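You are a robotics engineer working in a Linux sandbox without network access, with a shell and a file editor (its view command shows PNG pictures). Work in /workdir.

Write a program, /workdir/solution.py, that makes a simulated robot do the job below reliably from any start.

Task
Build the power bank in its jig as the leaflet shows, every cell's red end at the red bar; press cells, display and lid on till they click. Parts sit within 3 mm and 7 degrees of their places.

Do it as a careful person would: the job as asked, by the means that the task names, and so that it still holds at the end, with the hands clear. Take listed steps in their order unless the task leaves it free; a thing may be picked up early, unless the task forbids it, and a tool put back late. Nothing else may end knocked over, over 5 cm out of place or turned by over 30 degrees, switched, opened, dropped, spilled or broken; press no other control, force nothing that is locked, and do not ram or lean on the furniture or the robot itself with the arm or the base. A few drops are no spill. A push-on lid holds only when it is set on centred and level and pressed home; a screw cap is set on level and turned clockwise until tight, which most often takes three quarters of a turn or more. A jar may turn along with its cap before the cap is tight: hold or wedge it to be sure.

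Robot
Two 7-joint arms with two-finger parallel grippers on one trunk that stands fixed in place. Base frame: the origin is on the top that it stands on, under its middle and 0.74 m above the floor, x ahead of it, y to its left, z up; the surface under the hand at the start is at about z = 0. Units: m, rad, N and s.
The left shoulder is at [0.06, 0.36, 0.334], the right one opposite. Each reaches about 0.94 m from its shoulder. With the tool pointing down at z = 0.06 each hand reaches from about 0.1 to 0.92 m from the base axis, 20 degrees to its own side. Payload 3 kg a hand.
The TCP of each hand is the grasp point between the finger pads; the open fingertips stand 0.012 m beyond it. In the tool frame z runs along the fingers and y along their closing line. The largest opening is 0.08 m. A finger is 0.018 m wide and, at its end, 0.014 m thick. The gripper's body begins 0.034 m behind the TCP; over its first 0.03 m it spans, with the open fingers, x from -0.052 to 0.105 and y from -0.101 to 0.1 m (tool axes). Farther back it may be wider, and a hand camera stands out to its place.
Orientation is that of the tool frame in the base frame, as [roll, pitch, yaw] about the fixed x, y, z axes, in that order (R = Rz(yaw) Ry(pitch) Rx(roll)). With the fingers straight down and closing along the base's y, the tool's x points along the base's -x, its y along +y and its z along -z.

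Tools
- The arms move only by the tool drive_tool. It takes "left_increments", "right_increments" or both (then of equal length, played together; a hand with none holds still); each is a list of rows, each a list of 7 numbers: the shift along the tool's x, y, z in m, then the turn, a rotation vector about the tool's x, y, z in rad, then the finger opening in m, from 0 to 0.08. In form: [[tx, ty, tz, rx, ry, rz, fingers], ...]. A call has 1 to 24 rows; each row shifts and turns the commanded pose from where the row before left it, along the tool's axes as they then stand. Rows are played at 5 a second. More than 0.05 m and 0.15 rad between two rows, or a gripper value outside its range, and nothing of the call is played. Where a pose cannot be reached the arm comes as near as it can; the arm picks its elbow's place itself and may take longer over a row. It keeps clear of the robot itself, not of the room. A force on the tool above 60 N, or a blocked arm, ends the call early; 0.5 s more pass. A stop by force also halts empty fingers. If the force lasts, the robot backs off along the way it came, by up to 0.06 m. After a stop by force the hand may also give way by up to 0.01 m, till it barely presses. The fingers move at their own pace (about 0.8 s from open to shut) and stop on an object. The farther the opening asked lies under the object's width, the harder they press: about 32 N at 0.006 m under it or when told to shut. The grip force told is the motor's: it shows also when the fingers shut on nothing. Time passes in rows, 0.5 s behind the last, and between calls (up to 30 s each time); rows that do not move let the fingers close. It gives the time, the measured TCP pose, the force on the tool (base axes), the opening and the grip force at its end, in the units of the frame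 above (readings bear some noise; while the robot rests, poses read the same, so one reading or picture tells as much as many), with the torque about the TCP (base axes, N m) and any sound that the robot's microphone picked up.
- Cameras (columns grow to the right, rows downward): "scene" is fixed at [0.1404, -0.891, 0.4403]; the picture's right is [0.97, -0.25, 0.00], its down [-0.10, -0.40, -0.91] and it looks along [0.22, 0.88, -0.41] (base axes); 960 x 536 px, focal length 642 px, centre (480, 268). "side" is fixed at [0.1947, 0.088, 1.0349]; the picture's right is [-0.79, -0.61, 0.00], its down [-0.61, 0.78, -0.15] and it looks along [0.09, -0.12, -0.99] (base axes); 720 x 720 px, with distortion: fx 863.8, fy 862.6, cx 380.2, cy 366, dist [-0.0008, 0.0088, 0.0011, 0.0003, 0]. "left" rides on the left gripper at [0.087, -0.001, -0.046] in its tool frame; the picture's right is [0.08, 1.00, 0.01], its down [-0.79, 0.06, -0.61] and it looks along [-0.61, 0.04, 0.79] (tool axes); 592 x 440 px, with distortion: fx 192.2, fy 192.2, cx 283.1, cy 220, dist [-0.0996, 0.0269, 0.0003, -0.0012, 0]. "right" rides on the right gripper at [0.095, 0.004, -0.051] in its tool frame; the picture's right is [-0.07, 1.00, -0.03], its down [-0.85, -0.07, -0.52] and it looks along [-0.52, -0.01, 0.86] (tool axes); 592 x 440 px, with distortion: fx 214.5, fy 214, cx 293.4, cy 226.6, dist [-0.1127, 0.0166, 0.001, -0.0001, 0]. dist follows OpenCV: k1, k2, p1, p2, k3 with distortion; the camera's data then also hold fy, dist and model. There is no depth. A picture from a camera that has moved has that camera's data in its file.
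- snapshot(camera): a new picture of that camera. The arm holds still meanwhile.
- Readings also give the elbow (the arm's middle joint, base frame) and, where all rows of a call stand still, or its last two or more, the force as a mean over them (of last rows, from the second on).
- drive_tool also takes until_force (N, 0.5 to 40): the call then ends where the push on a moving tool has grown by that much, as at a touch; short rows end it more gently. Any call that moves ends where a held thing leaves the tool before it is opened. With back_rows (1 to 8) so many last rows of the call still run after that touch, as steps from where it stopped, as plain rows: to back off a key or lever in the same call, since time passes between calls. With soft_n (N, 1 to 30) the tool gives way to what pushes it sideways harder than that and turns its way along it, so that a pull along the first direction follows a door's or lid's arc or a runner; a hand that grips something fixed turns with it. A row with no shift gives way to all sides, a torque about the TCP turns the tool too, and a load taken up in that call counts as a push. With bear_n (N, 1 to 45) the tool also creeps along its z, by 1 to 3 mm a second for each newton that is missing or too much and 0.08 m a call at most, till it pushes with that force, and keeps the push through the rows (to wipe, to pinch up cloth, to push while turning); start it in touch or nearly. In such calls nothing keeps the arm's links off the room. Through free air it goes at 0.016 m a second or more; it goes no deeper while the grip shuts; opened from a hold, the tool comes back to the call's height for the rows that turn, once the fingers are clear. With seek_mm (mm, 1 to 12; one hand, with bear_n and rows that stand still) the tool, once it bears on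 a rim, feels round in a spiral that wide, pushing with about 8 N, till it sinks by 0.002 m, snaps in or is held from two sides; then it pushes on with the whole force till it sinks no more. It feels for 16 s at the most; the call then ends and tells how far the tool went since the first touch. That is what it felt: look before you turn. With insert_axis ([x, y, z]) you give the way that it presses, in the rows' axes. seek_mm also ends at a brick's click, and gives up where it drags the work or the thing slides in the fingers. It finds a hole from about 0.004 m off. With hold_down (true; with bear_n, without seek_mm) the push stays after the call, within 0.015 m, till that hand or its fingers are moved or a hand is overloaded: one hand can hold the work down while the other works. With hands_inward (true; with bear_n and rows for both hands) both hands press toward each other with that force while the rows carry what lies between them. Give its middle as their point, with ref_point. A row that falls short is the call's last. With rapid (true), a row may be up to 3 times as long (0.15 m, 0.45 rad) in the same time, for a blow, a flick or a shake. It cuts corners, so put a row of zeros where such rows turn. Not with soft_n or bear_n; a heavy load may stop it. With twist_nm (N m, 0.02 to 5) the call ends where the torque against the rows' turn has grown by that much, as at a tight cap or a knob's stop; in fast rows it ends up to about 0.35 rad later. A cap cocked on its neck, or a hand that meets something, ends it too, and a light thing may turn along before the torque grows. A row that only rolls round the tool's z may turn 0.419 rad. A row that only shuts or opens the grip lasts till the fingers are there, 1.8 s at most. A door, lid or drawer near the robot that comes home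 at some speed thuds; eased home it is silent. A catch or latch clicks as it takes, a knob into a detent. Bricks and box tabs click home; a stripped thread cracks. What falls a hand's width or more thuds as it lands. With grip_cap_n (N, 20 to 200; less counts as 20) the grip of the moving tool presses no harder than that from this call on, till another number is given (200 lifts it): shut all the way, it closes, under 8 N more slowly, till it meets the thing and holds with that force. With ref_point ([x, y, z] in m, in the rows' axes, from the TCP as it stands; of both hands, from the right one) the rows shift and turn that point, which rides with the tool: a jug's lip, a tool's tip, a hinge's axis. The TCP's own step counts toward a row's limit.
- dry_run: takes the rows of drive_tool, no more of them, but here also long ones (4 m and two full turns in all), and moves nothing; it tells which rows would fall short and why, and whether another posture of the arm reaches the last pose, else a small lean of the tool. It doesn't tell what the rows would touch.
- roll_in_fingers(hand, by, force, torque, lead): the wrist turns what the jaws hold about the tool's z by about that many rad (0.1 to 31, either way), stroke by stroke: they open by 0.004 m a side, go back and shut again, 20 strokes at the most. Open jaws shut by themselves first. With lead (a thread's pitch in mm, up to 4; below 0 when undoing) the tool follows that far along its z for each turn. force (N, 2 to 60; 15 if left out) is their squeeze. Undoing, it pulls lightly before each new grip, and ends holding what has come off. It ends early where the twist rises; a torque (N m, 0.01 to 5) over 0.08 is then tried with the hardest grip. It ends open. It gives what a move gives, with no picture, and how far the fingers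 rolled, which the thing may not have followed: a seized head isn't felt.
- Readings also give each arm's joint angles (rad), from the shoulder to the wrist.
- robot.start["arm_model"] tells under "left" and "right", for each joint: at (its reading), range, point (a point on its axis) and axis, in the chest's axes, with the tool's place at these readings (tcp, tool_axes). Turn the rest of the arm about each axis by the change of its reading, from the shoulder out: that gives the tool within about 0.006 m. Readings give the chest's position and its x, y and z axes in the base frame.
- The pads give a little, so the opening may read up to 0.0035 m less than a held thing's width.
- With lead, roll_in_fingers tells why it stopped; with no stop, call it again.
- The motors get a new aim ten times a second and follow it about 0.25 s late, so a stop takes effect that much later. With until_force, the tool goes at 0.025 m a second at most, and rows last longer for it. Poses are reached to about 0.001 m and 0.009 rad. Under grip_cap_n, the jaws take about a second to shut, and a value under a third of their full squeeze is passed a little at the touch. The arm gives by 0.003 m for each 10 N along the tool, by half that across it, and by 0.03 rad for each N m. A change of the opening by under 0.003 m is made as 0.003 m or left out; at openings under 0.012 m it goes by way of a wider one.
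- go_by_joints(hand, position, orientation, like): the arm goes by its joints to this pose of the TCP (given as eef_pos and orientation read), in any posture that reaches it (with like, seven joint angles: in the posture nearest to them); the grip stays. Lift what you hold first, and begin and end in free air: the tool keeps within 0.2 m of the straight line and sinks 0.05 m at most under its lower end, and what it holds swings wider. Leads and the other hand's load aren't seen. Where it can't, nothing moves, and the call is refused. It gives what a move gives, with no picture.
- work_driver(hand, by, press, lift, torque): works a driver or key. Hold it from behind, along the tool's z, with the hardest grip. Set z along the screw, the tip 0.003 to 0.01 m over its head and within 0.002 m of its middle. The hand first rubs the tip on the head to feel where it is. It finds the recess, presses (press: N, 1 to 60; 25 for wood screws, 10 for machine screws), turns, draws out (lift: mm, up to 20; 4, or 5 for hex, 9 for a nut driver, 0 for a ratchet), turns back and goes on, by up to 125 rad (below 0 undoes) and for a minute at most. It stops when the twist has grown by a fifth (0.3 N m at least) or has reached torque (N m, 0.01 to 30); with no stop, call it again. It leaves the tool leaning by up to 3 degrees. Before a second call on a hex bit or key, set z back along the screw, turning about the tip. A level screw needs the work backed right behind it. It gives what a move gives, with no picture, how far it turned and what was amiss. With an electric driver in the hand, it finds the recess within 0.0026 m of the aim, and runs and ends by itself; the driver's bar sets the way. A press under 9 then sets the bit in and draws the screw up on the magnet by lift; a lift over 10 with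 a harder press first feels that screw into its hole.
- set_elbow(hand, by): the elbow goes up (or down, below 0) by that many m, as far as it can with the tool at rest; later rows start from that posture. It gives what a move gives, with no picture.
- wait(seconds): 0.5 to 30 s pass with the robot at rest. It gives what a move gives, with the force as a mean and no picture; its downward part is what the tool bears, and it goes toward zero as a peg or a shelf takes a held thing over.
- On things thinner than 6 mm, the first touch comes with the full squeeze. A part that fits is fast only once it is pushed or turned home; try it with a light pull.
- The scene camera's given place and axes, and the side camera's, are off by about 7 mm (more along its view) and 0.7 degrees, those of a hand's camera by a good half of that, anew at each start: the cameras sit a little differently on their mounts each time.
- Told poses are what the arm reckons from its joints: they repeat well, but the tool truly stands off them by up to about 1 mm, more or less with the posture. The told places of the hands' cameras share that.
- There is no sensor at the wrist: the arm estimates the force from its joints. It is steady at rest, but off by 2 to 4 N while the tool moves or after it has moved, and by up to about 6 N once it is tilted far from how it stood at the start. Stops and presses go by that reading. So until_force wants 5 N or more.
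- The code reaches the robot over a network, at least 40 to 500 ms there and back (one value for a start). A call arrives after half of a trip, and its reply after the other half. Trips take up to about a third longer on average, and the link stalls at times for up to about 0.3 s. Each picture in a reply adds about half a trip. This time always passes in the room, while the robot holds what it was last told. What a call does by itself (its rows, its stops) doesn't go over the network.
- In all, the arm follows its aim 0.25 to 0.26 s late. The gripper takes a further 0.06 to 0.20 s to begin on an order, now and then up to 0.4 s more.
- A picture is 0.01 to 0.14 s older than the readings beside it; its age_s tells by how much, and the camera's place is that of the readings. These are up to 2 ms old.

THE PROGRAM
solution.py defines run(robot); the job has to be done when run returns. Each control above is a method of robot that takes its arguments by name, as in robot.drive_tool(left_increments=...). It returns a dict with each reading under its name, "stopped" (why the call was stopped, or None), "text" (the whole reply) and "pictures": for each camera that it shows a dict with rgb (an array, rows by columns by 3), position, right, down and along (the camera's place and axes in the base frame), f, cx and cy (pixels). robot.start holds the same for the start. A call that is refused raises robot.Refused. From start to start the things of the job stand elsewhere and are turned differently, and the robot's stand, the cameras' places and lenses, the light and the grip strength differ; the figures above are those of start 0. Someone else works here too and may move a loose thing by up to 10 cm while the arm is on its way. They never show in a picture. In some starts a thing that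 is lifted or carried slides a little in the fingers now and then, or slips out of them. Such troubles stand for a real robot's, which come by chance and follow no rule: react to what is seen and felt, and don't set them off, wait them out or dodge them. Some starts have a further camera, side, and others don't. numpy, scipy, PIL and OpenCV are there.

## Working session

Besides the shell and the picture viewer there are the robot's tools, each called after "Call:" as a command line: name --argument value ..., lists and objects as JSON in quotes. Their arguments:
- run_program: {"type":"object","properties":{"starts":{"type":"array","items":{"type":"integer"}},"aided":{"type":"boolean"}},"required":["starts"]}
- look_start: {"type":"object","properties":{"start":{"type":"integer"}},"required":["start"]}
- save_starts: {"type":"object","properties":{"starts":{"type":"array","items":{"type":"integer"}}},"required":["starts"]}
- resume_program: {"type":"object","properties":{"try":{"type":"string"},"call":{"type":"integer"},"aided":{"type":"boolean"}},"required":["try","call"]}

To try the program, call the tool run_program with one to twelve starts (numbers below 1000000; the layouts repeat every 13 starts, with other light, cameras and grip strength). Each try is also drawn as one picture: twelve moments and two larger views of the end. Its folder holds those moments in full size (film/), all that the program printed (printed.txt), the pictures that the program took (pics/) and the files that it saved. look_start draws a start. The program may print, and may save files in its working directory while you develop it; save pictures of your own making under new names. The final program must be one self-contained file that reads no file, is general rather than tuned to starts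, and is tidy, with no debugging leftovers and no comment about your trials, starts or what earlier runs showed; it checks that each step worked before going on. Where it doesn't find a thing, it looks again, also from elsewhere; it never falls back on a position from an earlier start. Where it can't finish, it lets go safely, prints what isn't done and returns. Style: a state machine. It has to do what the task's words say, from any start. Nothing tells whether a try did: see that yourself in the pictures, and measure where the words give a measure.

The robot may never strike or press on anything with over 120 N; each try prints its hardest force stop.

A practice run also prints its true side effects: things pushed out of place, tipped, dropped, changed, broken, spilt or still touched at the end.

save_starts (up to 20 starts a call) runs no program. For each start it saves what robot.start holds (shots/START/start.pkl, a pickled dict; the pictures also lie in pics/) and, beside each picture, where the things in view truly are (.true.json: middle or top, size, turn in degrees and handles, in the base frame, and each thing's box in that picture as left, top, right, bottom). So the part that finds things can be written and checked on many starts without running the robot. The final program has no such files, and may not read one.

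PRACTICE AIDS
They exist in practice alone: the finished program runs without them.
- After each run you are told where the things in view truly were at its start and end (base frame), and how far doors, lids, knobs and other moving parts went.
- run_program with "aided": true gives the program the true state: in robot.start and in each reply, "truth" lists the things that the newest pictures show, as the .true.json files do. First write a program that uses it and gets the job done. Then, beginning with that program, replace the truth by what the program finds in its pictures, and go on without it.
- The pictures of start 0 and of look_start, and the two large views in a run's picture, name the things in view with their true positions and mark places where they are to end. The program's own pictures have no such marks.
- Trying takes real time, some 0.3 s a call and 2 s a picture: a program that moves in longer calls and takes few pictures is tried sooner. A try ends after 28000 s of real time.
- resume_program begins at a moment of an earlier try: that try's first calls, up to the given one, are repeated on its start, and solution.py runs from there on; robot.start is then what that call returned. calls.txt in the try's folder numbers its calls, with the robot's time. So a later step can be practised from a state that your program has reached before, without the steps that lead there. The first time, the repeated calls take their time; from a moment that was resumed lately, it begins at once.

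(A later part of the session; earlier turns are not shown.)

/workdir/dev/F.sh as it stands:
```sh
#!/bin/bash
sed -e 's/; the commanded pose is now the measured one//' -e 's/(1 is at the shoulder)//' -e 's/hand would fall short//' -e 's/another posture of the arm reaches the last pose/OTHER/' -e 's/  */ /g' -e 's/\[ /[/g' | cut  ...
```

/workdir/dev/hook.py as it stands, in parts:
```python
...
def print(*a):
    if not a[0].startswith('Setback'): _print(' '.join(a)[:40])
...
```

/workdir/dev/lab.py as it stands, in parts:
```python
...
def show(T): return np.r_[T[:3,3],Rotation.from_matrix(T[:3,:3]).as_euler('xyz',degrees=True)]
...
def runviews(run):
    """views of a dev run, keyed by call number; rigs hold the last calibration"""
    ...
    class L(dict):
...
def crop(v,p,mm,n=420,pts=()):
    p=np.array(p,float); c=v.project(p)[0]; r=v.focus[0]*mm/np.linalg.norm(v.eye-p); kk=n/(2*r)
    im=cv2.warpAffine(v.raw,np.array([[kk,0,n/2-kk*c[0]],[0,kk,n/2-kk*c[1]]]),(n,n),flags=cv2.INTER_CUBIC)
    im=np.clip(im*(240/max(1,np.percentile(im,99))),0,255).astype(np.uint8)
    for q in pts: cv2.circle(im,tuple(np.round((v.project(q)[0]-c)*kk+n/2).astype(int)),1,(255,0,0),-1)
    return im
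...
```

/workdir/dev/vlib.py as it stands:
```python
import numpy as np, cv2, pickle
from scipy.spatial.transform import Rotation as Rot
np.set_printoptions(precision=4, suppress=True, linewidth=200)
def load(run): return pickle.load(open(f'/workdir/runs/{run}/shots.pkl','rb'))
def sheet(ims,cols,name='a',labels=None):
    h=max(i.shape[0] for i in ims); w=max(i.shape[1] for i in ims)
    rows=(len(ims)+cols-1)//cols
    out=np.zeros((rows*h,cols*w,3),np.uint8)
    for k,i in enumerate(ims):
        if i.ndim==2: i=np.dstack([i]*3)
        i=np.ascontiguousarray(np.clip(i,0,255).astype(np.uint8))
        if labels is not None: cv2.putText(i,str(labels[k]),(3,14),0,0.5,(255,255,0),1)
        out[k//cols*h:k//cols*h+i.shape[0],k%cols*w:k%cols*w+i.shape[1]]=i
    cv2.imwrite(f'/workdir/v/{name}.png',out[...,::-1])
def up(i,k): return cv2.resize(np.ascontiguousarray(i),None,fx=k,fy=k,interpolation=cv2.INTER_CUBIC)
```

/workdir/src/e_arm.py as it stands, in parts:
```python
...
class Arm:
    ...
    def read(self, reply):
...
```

```bash
cd /workdir && sed -n '/== step 14/,$p' runs/022_start71/log.txt | dev/F.sh 170 | tail -n +131 | head -110; cat dev/lab.py
```

```text
 [1098] TRUTH off [3.94 0.02 13.64] tilt 135
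 [1100] feel [3.53 0.62 -0.3 ] z 132.81 F [0.8 -2.3 -0.3] gap 17.00
 [1102] TRUTH off [4.35 0.22 1.54] tilt 135
 taken [3.66 0. -0.1 0. -0.71 -0. ] gap 10.5 [0.8 -2.1 -0.3]
 hand_over hold change [-2.88 0. 9.74 138.93 0. 114.47]
 [1110] TRUTH off [-0.99 -0.78 0.27] tilt 179
 bring hold change [-0.41 0.01 -0. -0. 0. 0. ]
 home 1 [0.09 -0.26 -0.1 -3.59 5.91 5.39]
 [1112] feel [0.09 -0.37 6.42] z 39.13 F [0.5 1.7 1.1] gap 10.50
 [1116] TRUTH off [-0.21 -0.78 0.25] tilt 180
 bring hold change [-0.14 0.02 -0. 0. 0. 0. ]
 home 3 [-0.21 -0.09 -0.2 1.16 3.37 3.38]
 [1120] feel [-0.21 -0.01 6.32] z 39.03 F [-0.9 1.9 0.1] gap 10.50
 [1124] TRUTH off [-0.27 -0.78 0.33] tilt 180
 bring hold change [-0.05 0.03 0. 0. 0. 0. ]
 home 1 [0.13 0.22 -0.3 0.57 -1.78 -0.7 ]
 [1126] feel [0.72 -0.16 6.32] z 39.02 F [-0.2 0.4 -0.8] gap 10.50
 [1130] TRUTH off [0.28 -0.51 0.02] tilt 179
 bring hold change [-0.01 0.02 0. 0. 0. 0. ]
 home 1 [0.13 0.22 -0.1 -1.44 -1.56 -3.71]
 [1132] feel [0.34 -1.07 6.32] z 39.02 F [-1. 1.3 -0.2] gap 10.50
 [1136] TRUTH off [0.34 -0.46 -0.06] tilt 180
 bring hold change [-0.04 0.06 0. 0. 0. 0. ]
 home 2 [0.22 0.08 -0.2 -1.44 -1.56 -0.71]
 [1139] feel [0.1 0.38 6.32] z 39.02 F [0.2 1.8 1.5] gap 10.50
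 !! insert [1140] the button doesn't go in
 [1143] unwind from [2.05 0.65 -0.92 2.32 0.99 0.73 -1.18]
 [1158] TRUTH off [0. 0.35 0.66] tilt 158
 [1161] TRUTH off [-0.14 -0.33 0.74] tilt 158
 base [1158, 1161] [-0.11 0.04 -0.03] 0.89 [0.7 0.18 -0.02] 0.78
 recover -> bring
 [1164] TRUTH off [0.28 -0.59 0.47] tilt 180
 bring hold change [0.07 0.07 0. 0. -0. 0. ]
 home 4 [-0.33 -0.37 -0.23 -2.78 -1.37 -0.76]
 [1169] feel [-0.71 -1.19 6.49] z 39.19 F [0.2 0.7 1.8] gap 10.50
 [1173] TRUTH off [0.08 -0.32 0.79] tilt 180
 bring hold change [-0.04 0.03 0. 0. 0. 0. ]
 home 1 [0.05 -0.25 0.07 -1.56 0.5 4.27]
 [1175] feel [0.92 0.07 6.39] z 39.09 F [0.2 1.2 0.9] gap 10.50
 [1179] TRUTH off [0.82 0.03 0.68] tilt 180
 bring hold change [-0.05 -0. 0. -0. 0. -0. ]
 home 1 [-0.1 -0. 0.17 -0.56 0.39 -0.73]
 [1181] feel [0.82 -1.07 6.49] z 39.19 F [-0.3 0.8 1.7] gap 10.50
 [1185] TRUTH off [0.52 -0.6 0.56] tilt 180
 bring hold change [-0.06 0.04 0. 0. 0. 0. ]
 home 3 [-0.04 -0.01 -0.13 -1.14 -4.76 1.2 ]
 [1189] feel [-0.25 0.56 6.19] z 38.90 F [-1.1 0.5 1.6] gap 10.50
 [1193] TRUTH off [-0.14 -0.65 0.52] tilt 180
 bring hold change [-0.01 0.01 0. 0. 0. 0. ]
 home 2 [0.25 -0.03 0.37 2.64 2.03 -0.7 ]
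 [1196] feel [-1.24 -0.45 6.28] z 38.99 F [0.1 1.3 1.1] gap 10.50
 !! insert [1197] the button doesn't go in
 [1202] TRUTH off [0.32 -0.41 0.63] tilt 158
 [1205] TRUTH off [-0.06 -0.64 0.26] tilt 158
 base [1202, 1205] [-0.08 0.23 -0.02] 0.86 [0.34 0.3 0.09] 0.79
 recover -> bring
 [1208] TRUTH off [0.06 -0.57 -0.13] tilt 180
 bring hold change [0.04 0.01 0. 0. -0. 0. ]
 home 4 [0.05 0.48 -0.44 0.22 -1.73 -2.75]
 [1213] feel [2.24 -0. 6.48] z 39.19 F [1.1 0.6 -1.4] gap 10.20
 [1217] TRUTH off [0.38 -0.6 0.22] tilt 180
 bring hold change [0. 0.02 0. 0. 0. 0. ]
 home 2 [-0.26 -0.01 0.06 -0.67 -0.63 1.26]
 [1220] feel [-0.14 -2.1 6.58] z 39.29 F [0. 0.7 -1.2] gap 10.20
 [1224] TRUTH off [0.93 -0.15 -0.07] tilt 180
 bring hold change [0.04 -0.03 0. -0. -0. -0. ]
 home 1 [0.15 -0.05 -0.34 0.44 0.26 -0.73]
 [1226] feel [1.13 0.94 6.48] z 39.19 F [0.8 0.8 0.4] gap 10.20
 [1230] TRUTH off [0.44 -0.35 0.4 ] tilt 180
 bring hold change [-0.08 0.04 0. 0. 0. 0. ]
 home 1 [0.17 -0.04 -0.24 2.43 0.02 -2.72]
 [1232] feel [0.47 -0.15 6.48] z 39.19 F [0.2 0.4 0.8] gap 10.20
 [1236] TRUTH off [0.55 0.08 0.55] tilt 180
 bring hold change [0.06 -0.01 0. -0. -0. -0. ]
 home 2 [0.06 0.14 -0.04 2.41 0.03 4.28]
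 [1239] feel [-0.24 -0.48 6.58] z 39.29 F [0.4 1.8 1.3] gap 10.20
 !! insert [1240] the button doesn't go in
 [1245] TRUTH off [0.6 -0.49 0.32] tilt 158
 [1248] TRUTH off [0.77 -0.61 0.24] tilt 158
 base [1245, 1248] [0.47 -0.2 -0.01] 0.86 [0.59 0.12 0.06] 0.83
 recover -> bring
 [1252] TRUTH off [0.6 -0.29 0.58] tilt 180
 bring hold change [-0.06 0.01 0. 0. 0. -0. ]
 [1254] feel [0.08 -0.14 2.92] z 11.09 F [1. -0.3 -0.5] gap 10.20
 lay_aside -> next_step
== step 14 button call 1256 t 1991 cpu 196 mb 281
 sight [1262, 1265] [-0.48 -0.08 0.37 -0.17 -0.16 -0.02] [0.86 0.82] foot 1.28
 sight [1262, 1265, 1268] [-0.07 0.12 0.01 -0. -0. 0.04] [0.84 0.8 0.9 ] foot 1.30
 home 2 [-0.01 -0.12 -0.58 -0.53 0.91 5.69]
 approach right grip 11 at 0 cost 0.3 drop 0.0 [394. -92. 11.] [-0. 0. 1.98] [-0. -0. 2.51]
 [1271] feel [0.1 -0.02 0.03] z 11.34 F [-1.4 -0.4 -1.8] gap 16.40
 grasp gap-width -0.87 hold [0.25 0. -20.03 0. -0.09 -0. ]
 [1277] TRUTH off [0.13 0.12 1.03] tilt 180
 bring hold change [0.12 0.09 0. 0. -0. 0. ]
 home 3 [-0. -0.11 0.04 3.62 3.04 6.91]
 [1281] feel [-0.1 0.39 7.06] z 39.64 F [-1.4 0.3 -0.4] gap 10.50
 [1285] TRUTH off [0.41 0.13 0.92] tilt 180
 bring hold change [-1.65 -0.02 0.63 -0. -8.62 -0. ]
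 home 4 [0.49 -0.64 0.28 0.36 2.23 1.8 ]
 [1290] feel [0.09 -0.26 6.4 ] z 39.65 F [-1.1 -0.6 -0.2] gap 10.50
 [1294] TRUTH off [0.83 0.14 0.41] tilt 171
 bring hold change [0.01 -0.05 -0. -0. 0. -0. ]
 home 2 [0.03 -0.15 0.28 0.11 -0.08 -3.02]
 [1297] feel [0.62 0.27 6.7 ] z 39.95 F [-0.3 -0.9 -0.8] gap 10.50
 [1301] TRUTH off [0.32 0.33 0.29] tilt 171
 bring hold change [-0.05 -0.05 -0. -0. 0. -0. ]
 home 1 [-0.21 -0.07 -0.22 0.11 -0.08 -3.02]
 [1303] feel [-0.19 -0.56 6.5 ] z 39.75 F [-1. -0.3 -0.9] gap 10.50
 [1307] TRUTH off [0.03 -0.01 -0.2 ] tilt 171
 bring hold change [0.05 -0.08 -0. -0. 0. -0. ]
import glob, pickle, sys, time, os
from vlib import sheet, up, load
for _f in sorted(glob.glob('/workdir/src/*.py')): exec(compile(open(_f).read(),_f,'exec'))
np.set_printoptions(precision=2, suppress=True, linewidth=200)
def mkviews(S,model):
    rigs={h:Rig(model[h],pose((0,0,334))) for h in ('left','right')}
    V=[]
    for s in S:
        v=View(s,rigs[s['hand']],s['q'],1000*s['gap']); v.rig.camera=inverse(pose(1000*np.array(s['p']),Rotation.from_euler('xyz',s['rpy']).as_rotvec()))@v.told; v.correct(); v.tag=s['tag']; v.truth=s.get('truth'); V.append(v)
    return V,rigs
def overlay(t,v,others=(),n=400,reach=2,pad=8):
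    e=Edges(t,v,reach,others)
    if not e.count: return np.zeros((n,n,3),np.uint8)
    uv=v.project(t.place(e.point))[0]; c=(uv.min(0)+uv.max(0))/2; r=np.ptp(uv,axis=0).max()/2+pad; k=n/(2*r)
    im=cv2.warpAffine(v.raw,np.array([[k,0,n/2-k*c[0]],[0,k,n/2-k*c[1]]]),(n,n),flags=cv2.INTER_CUBIC)
    im=np.clip(im*(230/max(np.percentile(im,99.5),1)),0,255).astype(np.uint8)
    for p,ok in zip(uv,e.agree()): cv2.circle(im,tuple(np.round(16*((p-c)*k+n/2)).astype(int)),20,(0,255,255) if ok else (255,0,255),-1,cv2.LINE_AA,4)
    return im
def show(T): return np.r_[T[:3,3],Rotation.from_matrix(T[:3,:3]).as_euler('xyz',degrees=True)]
def flat(x,y,z,yaw): return pose((x,y,z),(0,0,np.radians(yaw)))
KIND={'power bank shell':'shell','red contact bar':'red bar','black contact bar':'black bar','power bank board':'board','port plate':'port plate','cell strap':'strap','lamp reflector':'reflector','power button':'button','round cell':'cell','charge display':'display','power bank lid':'lid'}
def truth_things(truth):
    sc=[t for t in truth if t['name'] in('power bank shell','power bank lid')][0]['size'][0]*1000/186.8; out=[]
    for t in truth:
        if t['name'] in KIND:
            th=Thing(KIND[t['name']],flat(*(1000*np.array(t['centre'])),t['yaw']),sc); th.pose[:3,3]-=th.middle-th.pose[:3,3]; th.tilt=t['tilt']; out.append(th)
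    return out
def surveyed(run):
    S=load(run); V,rigs=mkviews(S,S[0]['arm_model'])
    for r in rigs.values(): balance_colours(r,V)
    f=f'/workdir/runs/{run}/cal.pkl'
    if not os.path.exists(f):
        P=calibrate_by_landmarks(V,list(rigs.values())); pickle.dump((P,[r.error for r in rigs.values()]),open(f,'wb'))
    P,E=pickle.load(open(f,'rb'))
    for r,e in zip(rigs.values(),E): r.error=e
    for v in V: v.correct()
    return V,rigs,P,truth_things(max((v.truth for v in V),key=lambda tr:sum(t['name'] in KIND for t in tr)))
LAY=[0,1,2,3,5,6,7,8,9,10,11,12]
def runviews(run):
    """views of a dev run, keyed by call number; rigs hold the last calibration"""
    d=glob.glob(f'/workdir/runs/{run}*')[0]; R=pickle.load(open(d+'/rigs.pkl','rb')); rigs={h:Rig(*R[h]) for h in R}; S=[]
    with open(d+'/views.pkl','rb') as f:
        while True:
            try: S.append(pickle.load(f))
            except Exception: break
    for s in S: r=rigs[s['hand']]; r.error,r.camera,r.balance=s['rig']
    class L(dict):
        def __missing__(self,n):
            s=self.S[n]; p=dict(s['pic']); p['rgb']=cv2.imdecode(p['png'],1); v=self[n]=View(p,rigs[s['hand']],s['q'],s['gap']); v.s=s; v.n=n; v.raw=p['rgb']
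            v.things=[Thing(*t) for t in s['things']]; v.part=s['part'] and next((t for t in v.things if t.kind==s['part'][0] and np.allclose(t.pose,s['part'][1])),Thing(*s['part']))
            return v
    V=L(); V.S={s['n']:s for s in S}
    for r in rigs.values():
        b=r.balance; own=[V[s['n']] for s in [s for s in S if rigs[s['hand']] is r][:15]]
        if own: balance_colours(r,own)
    return V,rigs
class FakeRobot:
    def __init__(s,k): s.start=pickle.load(open(f'/workdir/shots/{k}/start.pkl','rb'))
def offline_bench(k):
    arms=[Arm(FakeRobot(k),n) for n in('right','left')]; b=Bench(arms); f=f'/workdir/runs/005_start{k}/bench.pkl'
    if not os.path.exists(f):
        V,rigs,P,T=surveyed(f'005_start{k}'); plan=Plan(V,6); b.find_fixtures(plan); b.find_jig(plan); calibrate_by_edges([b.jig],V,list(rigs.values())); b.measure(); b.find_parts(plan)
        t=lambda t:(t.kind,t.pose,t.scale); pickle.dump((t(b.jig),[t(x) for x in b.fixtures],[t(x) for x in b.loose]),open(f,'wb'))
    j,F,L=pickle.load(open(f,'rb')); b.jig=Thing(*j); b.measure(); b.fixtures=[Thing(*x) for x in F]; b.loose=[Thing(*x) for x in L]
    for x in b.loose: x.pose=levelled(x)
    return b,arms
def crop(v,p,mm,n=420,pts=()):
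    p=np.array(p,float); c=v.project(p)[0]; r=v.focus[0]*mm/np.linalg.norm(v.eye-p); kk=n/(2*r)
    im=cv2.warpAffine(v.raw,np.array([[kk,0,n/2-kk*c[0]],[0,kk,n/2-kk*c[1]]]),(n,n),flags=cv2.INTER_CUBIC)
    im=np.clip(im*(240/max(1,np.percentile(im,99))),0,255).astype(np.uint8)
    for q in pts: cv2.circle(im,tuple(np.round((v.project(q)[0]-c)*kk+n/2).astype(int)),1,(255,0,0),-1)
    return im
def moved(run,a=0,b=1e9,least=3):
    V,_=runviews(run); last={}
    for n,s in V.S.items():
        for x in s['truth'] or []:
            c=np.array(x['centre'])*1000; L=last.setdefault(x['name'],[])
            if not any(np.linalg.norm(c-o)<least for o in (L if 'cell' in x['name'] and 'strap' not in x['name'] or 'mat' in x['name'] else L[-1:])):
                L.append(c)
                if a<=n<=b and (x['name'] in KIND or 'mat' in x['name'] or 'jig' in x['name']): print(n,s['state'],x['name'],c.astype(int),x['tilt'],x['yaw'])
def raws(run,ns,cols=3,k=1):
    V,_=runviews(run); sheet([cv2.resize(V[n].raw,None,fx=k,fy=k,interpolation=cv2.INTER_AREA) for n in ns],cols,labels=ns)
def survey_views(run):
    V,rigs=runviews(run); ns=[n for n,s in V.S.items() if s['state']=='survey']; S=V.S[max(ns)]
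    late=next(s for n,s in V.S.items() if n>max(ns)); jig=Thing(*late['things'][0]); level=jig.pose[2,3]-8*jig.scale
    T=[]
    for n in ns[:30]:
        for x in V.S[n]['truth'] or []:
            c=1000*np.array(x['centre'])
            if x['name'] in KIND and not any(k==KIND[x['name']] and np.linalg.norm(c-o)<12 for k,o,_ in T): T.append((KIND[x['name']],c,x['yaw']))
    return [V[n] for n in ns[:30]],jig,level,T
def planim(p,im=None):
    im=np.clip(p.rgb*1.3,0,255) if im is None else np.dstack([im*255]*3)
    return im.astype(np.uint8)[::-1,::-1]
def state_bench(run,n):
    d=pickle.load(open(f'/workdir/runs/{run}/state{n}.pkl','rb')); arms=[]
    for av,rv in d['arms']:
        a=Arm.__new__(Arm); vars(a).update(av); a.rig=Rig(None,None); vars(a.rig).update(rv); arms.append(a)
    b=Bench(arms); b.level,b.scale,b.jig=d['level'],d['scale'],Thing(*d['jig'])
    for k in('fixtures','loose','built'): setattr(b,k,[Thing(*t,None if t[1][2,2]>.85 else FALLEN_SHAPES.get(t[0])) for t in d[k]])
    b.plan=Plan.__new__(Plan); vars(b.plan).update(maps={TOP:d['top'].astype(np.float32)},low=d.get('low',np.array(PLAN_LOW)),size=d['top'].shape,level=b.level+10,views=[]); return b,arms
def face(v,t,o,u,w,k=8):
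    """picture rectified on a face of a thing: origin o, half spans u, w (part axes)"""
    u,w=np.array(u,float),np.array(w,float); a,b=(np.linspace(-1,1,int(2*k*np.linalg.norm(x))+1) for x in(u,w))
    P=t.place(np.array(o,float)+a[None,:,None]*u-b[:,None,None]*w); im=v.colours(v.project(P)[0])
    return np.clip(im*240/np.percentile(im,99),0,255).astype(np.uint8)
```

```bash
cd /workdir/dev && cat > t60.py <<'E'
exec(open('lab.py').read())
V,_=runviews('022_start71')
ns=[n for n in V.S if 695<=n<=800]
for n in ns:
    s=V.S[n]; b=[x for x in s['truth'] or [] if x['name']=='power button']
    print(n,s['state'],s['hand'],show(V[n].tool).round(0),round(s['gap'],1),[(np.round(1000*np.array(x['centre']),1),x['tilt']) for x in b])
sheet([V[n].raw for n in [707,711,740,758,762,767] if n in V.S],3,labels=[707,711,740,758,762,767])
E
python t60.py; grep -n "BUTTON" ../src/b_shapes.py; sed -n '/def button/,/^def /p' ../src/b_shapes.py
```

```text
697 check right [ 262.    4.   55.  180.  -23. -111.] 19.2 [(array([ 158., -399.,   -3.]), 0)]
701 approach right [ 216. -210.   55.  180.  -23. -124.] 19.2 [(array([ 158., -399.,   -3.]), 0)]
704 approach right [ 269. -325.   55.  180.  -23. -169.] 19.2 [(array([ 158., -399.,   -3.]), 0)]
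707 approach right [ 176. -426.   20.  180.  -49. -169.] 73.8 [(array([ 158., -399.,   -3.]), 0)]
711 grasp right [ 168. -427.   11.  180.  -49. -169.] 10.5 [(array([ 164., -427.,   -3.]), 0)]
740 bring right [ 441. -457.   31. -180.  -49.  -75.] 10.2 [(array([ 442., -460.,   17.]), 1)]
758 approach right [ 427. -422.   56. -180.  -23. -178.] 15.2 [(array([ 430., -424.,   41.]), 27)]
762 approach right [ 436. -419.   55.  180.  -23.   -1.] 15.2 [(array([ 433., -417.,   41.]), 27)]
767 search right [ 488. -408.  111. -180.  -23.  -58.] 15.2 [(array([ 488., -405.,   96.]), 27)]
770 search right [ 413. -334.  110. -180.  -23.  -58.] 15.2 [(array([ 413., -331.,   96.]), 27)]
773 search right [ 420. -433.  110. -180.  -23. -150.] 15.2 [(array([ 424., -434.,   96.]), 27)]
776 search right [ 450. -440.  111. -180.  -23. -104.] 15.2 [(array([ 452., -438.,   96.]), 27)]
789 search_widely right [ 436. -346.  137. -180.  -26. -134.] 15.2 [(array([ 439., -346.,  122.]), 25)]
792 search_widely right [ 452. -227.  137.  180.  -26. -180.] 15.2 [(array([ 453., -230.,  122.]), 25)]
795 search_widely right [452. -68. 137. 180. -26. 180.] 15.2 [(array([454., -70., 122.]), 25)]
798 search_widely right [ 283.    8.  137. -180.  -26. -129.] 15.2 [(array([286.,   8., 123.]), 25)]
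38:BUTTON = (5.4, 13.4, 0.5, 2.3)              # radius, height, bevel, radius of the socket
303:    radius, height, bevel, socket = BUTTON
def button_shape():
    s = Shape(1.2)
    radius, height, bevel, socket = BUTTON
    s.post(radius, height)
    s.disc(0 * Z, socket, RED, -Z, hole=True)
    s.flank(0.5 * Z, (height - 0.5) * Z, radius, RED)
    for centre, out, rim in (((height - bevel / 2) * Z, Z, radius - bevel / 2), (0 * Z, -Z, radius)):
        s.disc(centre, rim, RED, out, rim=True)
        s.girdle(centre, rim, out, RED, rim=True)
    return s.done()


def reflector_shape():
```

View /workdir/v/a.png

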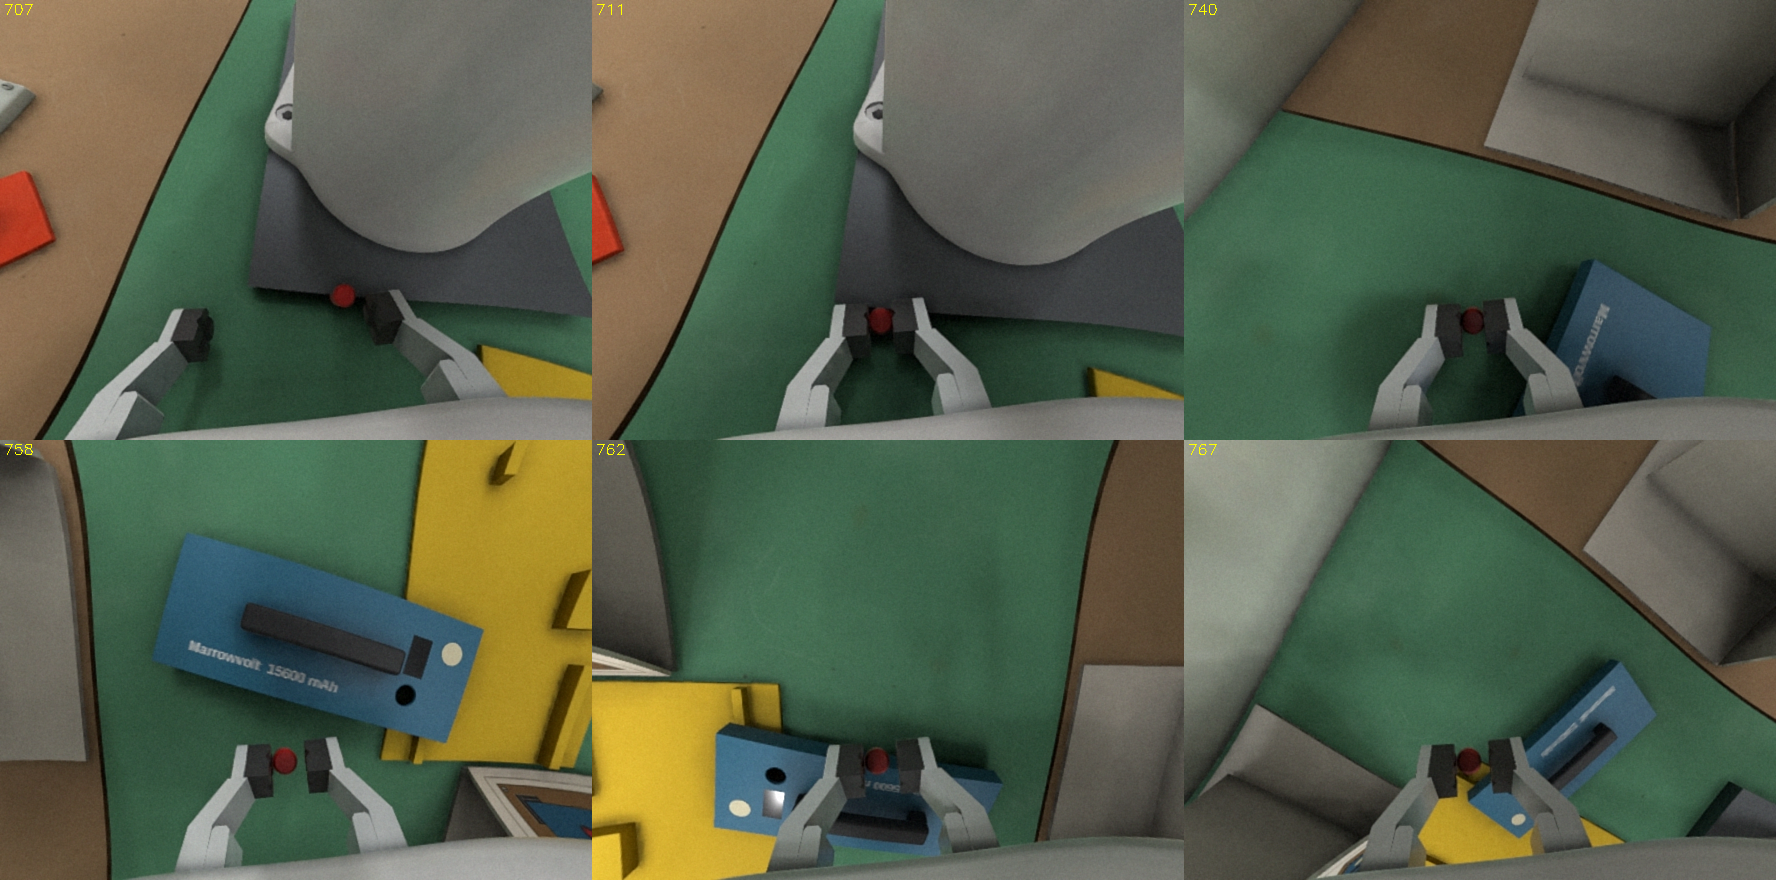

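```bash
cd /workdir && cat dev/t43.py; for r in runs/*_start{6,19,32,45,58}; do [ -f $r/log.txt ] && { echo $r; sed -n '/== step 14/,$p' $r/log.txt | dev/F.sh 150 | head -24; }; done
```

```text
exec(open('lab.py').read())
def test(r,left):
  st=sorted(int(f.split('state')[-1][:-4]) for f in glob.glob(f'/workdir/runs/{r}/state*'))
  n=next(n for n in st if pickle.load(open(f'/workdir/runs/{r}/state{n}.pkl','rb'))['left']==left)
  b,arms=state_bench(r,n); j=Job.__new__(Job); j.bench,j.arms,j.steps,j.aside,j.tried,j.hold,j.arm,j.effort,j.presses,j.lost=b,arms,STEPS[-left:],None,[],None,arms[0],0,0,None
  j.use=lambda a:None
  for a in arms: a.reaches=lambda *a:True; a.aim=tool_pose((370, 460 * a.side, 380), -a.side * np.pi / 2)
  t0=time.time(); s=j.next_step
  try:
    while s!=j.approach and s.__name__ in('next_step','make_room'): s=s()
  except Setback as e: print(r,left,e); return
  m=j.move if s==j.approach else None
  if not m or m.cost>4 or j.aside is not None: print(r,j.step.kind,s.__name__,m and (j.part.kind,m.arm.name,round(m.cost,1),m.grip.width,m.grip.room,m.pick[:3,3].round(),m.arm.coordinates(m.pick)[[3,4,6]],j.aside is not None and j.aside[:2,3].round()),f'{time.time()-t0:.0f}s')
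for r in ['019_start48']+[f'018_start{k}' for k in (26,27,28,29,30,31,32,33,34,35,37,38)]:
  for left in (16,15,14,13,12,11,5,4,3,2,1):
    try: test(r,left)
    except StopIteration: pass
runs/014_start6
runs/015_start6
runs/016_start6
runs/017_start19
== step 14 button call 678 t 1283
 [679] dry right : row 3, 4, 5, 6, 7 (row 3: the arm would meet the robot's body; short by 0.134 m and 0.0 rad; OTHER)
 [680] dry right : row 4, 5, 6, 7, 8 (row 4: the arm would meet the robot's body; short by 0.134 m and 0.0 rad; OTHER)
 [681] dry right : row 3, 4, 5, 6, 7 (row 3: the arm would meet the robot's body; short by 0.134 m and 0.0 rad; OTHER)
 [682] dry right : row 4, 5, 6, 7, 8 (row 4: the arm would meet the robot's body; short by 0.134 m and 0.0 rad; OTHER)
 [683] dry right : row 3, 4, 5, 6, 7 (row 3: the arm would meet the robot's body; short by 0.145 m and 0.0 rad; OTHER)
 [684] dry right : row 4, 5, 6, 7, 8 (row 4: the arm would meet the robot's body; short by 0.145 m and 0.0 rad; OTHER)
 [685] dry right : row 3, 4, 5, 6, 7 (row 3: the arm would meet the robot's body; short by 0.145 m and 0.0 rad; OTHER)
 [686] dry right : row 4, 5, 6, 7, 8 (row 4: the arm would meet the robot's body; short by 0.145 m and 0.0 rad; OTHER)
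 [687] dry right : row 3, 4, 5, 6 (row 3: the arm would meet the robot's body; short by 0.134 m and 0.0 rad; OTHER)
 [688] dry right : row 4, 5, 6, 7 (row 4: the arm would meet the robot's body; short by 0.134 m and 0.0 rad; OTHER)
 [689] dry right : row 3, 4, 5, 6 (row 3: the arm would meet the robot's body; short by 0.134 m and 0.0 rad; OTHER)
 [690] dry right : row 4, 5, 6, 7 (row 4: the arm would meet the robot's body; short by 0.134 m and 0.0 rad; OTHER)
 [691] dry right : row 3, 4, 5, 6, 7 (row 3: the arm would meet the robot's body; short by 0.145 m and 0.0 rad; OTHER)
 [692] dry right : row 4, 5, 6, 7, 8 (row 4: the arm would meet the robot's body; short by 0.145 m and 0.0 rad; OTHER)
 [693] dry right : row 3, 4, 5, 6, 7 (row 3: the arm would meet the robot's body; short by 0.145 m and 0.0 rad; OTHER)
 [694] dry right : row 4, 5, 6, 7, 8 (row 4: the arm would meet the robot's body; short by 0.145 m and 0.0 rad; OTHER)
 [695] dry right : row 3, 4, 5, 6 (row 3: the arm would meet the robot's body; short by 0.134 m and 0.0 rad; OTHER)
 [696] dry right : row 4, 5, 6, 7 (row 4: the arm would meet the robot's body; short by 0.134 m and 0.0 rad; OTHER)
 [697] dry right : row 3, 4, 5, 6 (row 3: the arm would meet the robot's body; short by 0.134 m and 0.0 rad; OTHER)
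 [698] dry right : row 4, 5, 6, 7 (row 4: the arm would meet the robot's body; short by 0.134 m and 0.0 rad; OTHER)
 [699] dry right : row 3, 4, 5, 6 (row 3: the arm would meet the robot's body; short by 0.145 m and 0.0 rad; OTHER)
 [700] dry right : row 4, 5, 6, 7 (row 4: the arm would meet the robot's body; short by 0.145 m and 0.0 rad; OTHER)
 [701] dry right : row 3, 4, 5, 6 (row 3: the arm would meet the robot's body; short by 0.145 m and 0.0 rad; OTHER)
runs/018_start32
== step 14 button call 700 t 1102
 [701] dry right : row 6 (row 6: the arm would meet the robot's body; short by 0.018 m and 0.0 rad; OTHER)
 [702] dry right : row 6 (row 6: the arm would meet the robot's body; short by 0.018 m and 0.0 rad; OTHER)
 [703] dry right : row 6 (row 6: the arm would meet the robot's body; short by 0.018 m and 0.0 rad; OTHER)
 [704] dry right : row 6 (row 6: the arm would meet the robot's body; short by 0.018 m and 0.0 rad; OTHER)
 [705] dry right : row 5 (row 5: the arm would meet the robot's body; short by 0.022 m and 0.0 rad; OTHER)
 [706] dry right : row 5 (row 5: the arm would meet the robot's body; short by 0.022 m and 0.0 rad; OTHER)
 [707] dry right : row 5 (row 5: the arm would meet the robot's body; short by 0.022 m and 0.0 rad; OTHER)
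 [708] dry right : row 5 (row 5: the arm would meet the robot's body; short by 0.022 m and 0.0 rad; OTHER)
 [709] dry right : row 6 (row 6: the arm would meet the robot's body; short by 0.019 m and 0.0 rad; OTHER)
 [710] dry right : row 6 (row 6: the arm would meet the robot's body; short by 0.019 m and 0.0 rad; OTHER)
 [711] dry right : row 6 (row 6: the arm would meet the robot's body; short by 0.019 m and 0.0 rad; OTHER)
 [712] dry right : row 6 (row 6: the arm would meet the robot's body; short by 0.019 m and 0.0 rad; OTHER)
 [713] dry right : row 5 (row 5: the arm would meet the robot's body; short by 0.022 m and 0.0 rad; OTHER)
 [714] dry right : row 5 (row 5: the arm would meet the robot's body; short by 0.022 m and 0.0 rad; OTHER)
 [715] dry right : row 5 (row 5: the arm would meet the robot's body; short by 0.022 m and 0.0 rad; OTHER)
 [716] dry right : row 5 (row 5: the arm would meet the robot's body; short by 0.022 m and 0.0 rad; OTHER)
 [717] dry right : row 6 (row 6: the arm would meet the robot's body; short by 0.018 m and 0.0 rad; OTHER)
 [718] dry right : row 6 (row 6: the arm would meet the robot's body; short by 0.018 m and 0.0 rad; OTHER)
 [719] dry right : row 6 (row 6: the arm would meet the robot's body; short by 0.018 m and 0.0 rad; OTHER)
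 [720] dry right : row 6 (row 6: the arm would meet the robot's body; short by 0.018 m and 0.0 rad; OTHER)
 [721] dry right : row 5 (row 5: the arm would meet the robot's body; short by 0.022 m and 0.0 rad; OTHER)
 [722] dry right : row 5 (row 5: the arm would meet the robot's body; short by 0.022 m and 0.0 rad; OTHER)
 [723] dry right : row 5 (row 5: the arm would meet the robot's body; short by 0.022 m and 0.0 rad; OTHER)
runs/019_start45
runs/020_start58
== step 14 button call 2262 t 3608 cpu 358 mb 629
 make_room -> approach
 sight [2266, 2270] [-0.6 -0.59 -0.3 0. -0. -2.63] [0.38 0.28] foot -0.00
 sight [2266, 2270, 2274] [0.38 0.84 0. 0. 0. -0.55] [0.63 0.06 0.64] foot -0.00
 home 1 [-0.22 -0.49 -0.92 -1.89 -2.89 -1.98]
 approach right grip 11 at 0 cost 30.1 drop 0.0 [166. -426. 11.] [-0.14 0.84 0.17] [-0.82 -0.22 1.83]
 [2276] feel [-0.24 -0.25 0.44] z 11.30 F [-2.4 -0.9 -0.5] gap 73.90
 grasp gap-width -1.28 hold [13.75 0. -16.16 0. -48.6 0. ]
 !! bring [2279] the right hand has no clear way
 !! recover [2284] it found no way there; nothing moved
 !! recover [2289] it found no way there; nothing moved
 !! recover [2294] it found no way there; nothing moved
 !! recover [2299] it found no way there; nothing moved
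 !! recover [2304] it found no way there; nothing moved
 !! recover [2309] it found no way there; nothing moved
 !! recover [2314] it found no way there; nothing moved
 !! recover [2319] it found no way there; nothing moved
 !! recover [2324] it found no way there; nothing moved
 !! recover [2329] it found no way there; nothing moved
 !! recover [2334] it found no way there; nothing moved
 !! recover [2339] it found no way there; nothing moved
 !! recover [2344] it found no way there; nothing moved
 !! recover [2349] it found no way there; nothing moved
 [2353] feel [-0.89 1.49 12.84] z 14.91 F [-1.2 0.5 1.6] gap 10.10
```

```bash
cd /workdir/dev && cat > t61.py <<'E'
exec(open('lab.py').read())
V,_=runviews('022_start71')
ims=[];L=[]
for n in [871,874,877,880,884,889,917,961,964,967,975,982,984,1074,1077,1080,1098,1262,1265,1268]:
    if n not in V.S: continue
    b=[x for x in V.S[n]['truth'] or [] if x['name']=='power button']
    if b: ims.append(crop(V[n],1000*np.array(b[0]['centre']),16,n=260)); L.append(n)
sheet(ims,7,labels=L)
E
python t61.py
```

```text
(no output)
```

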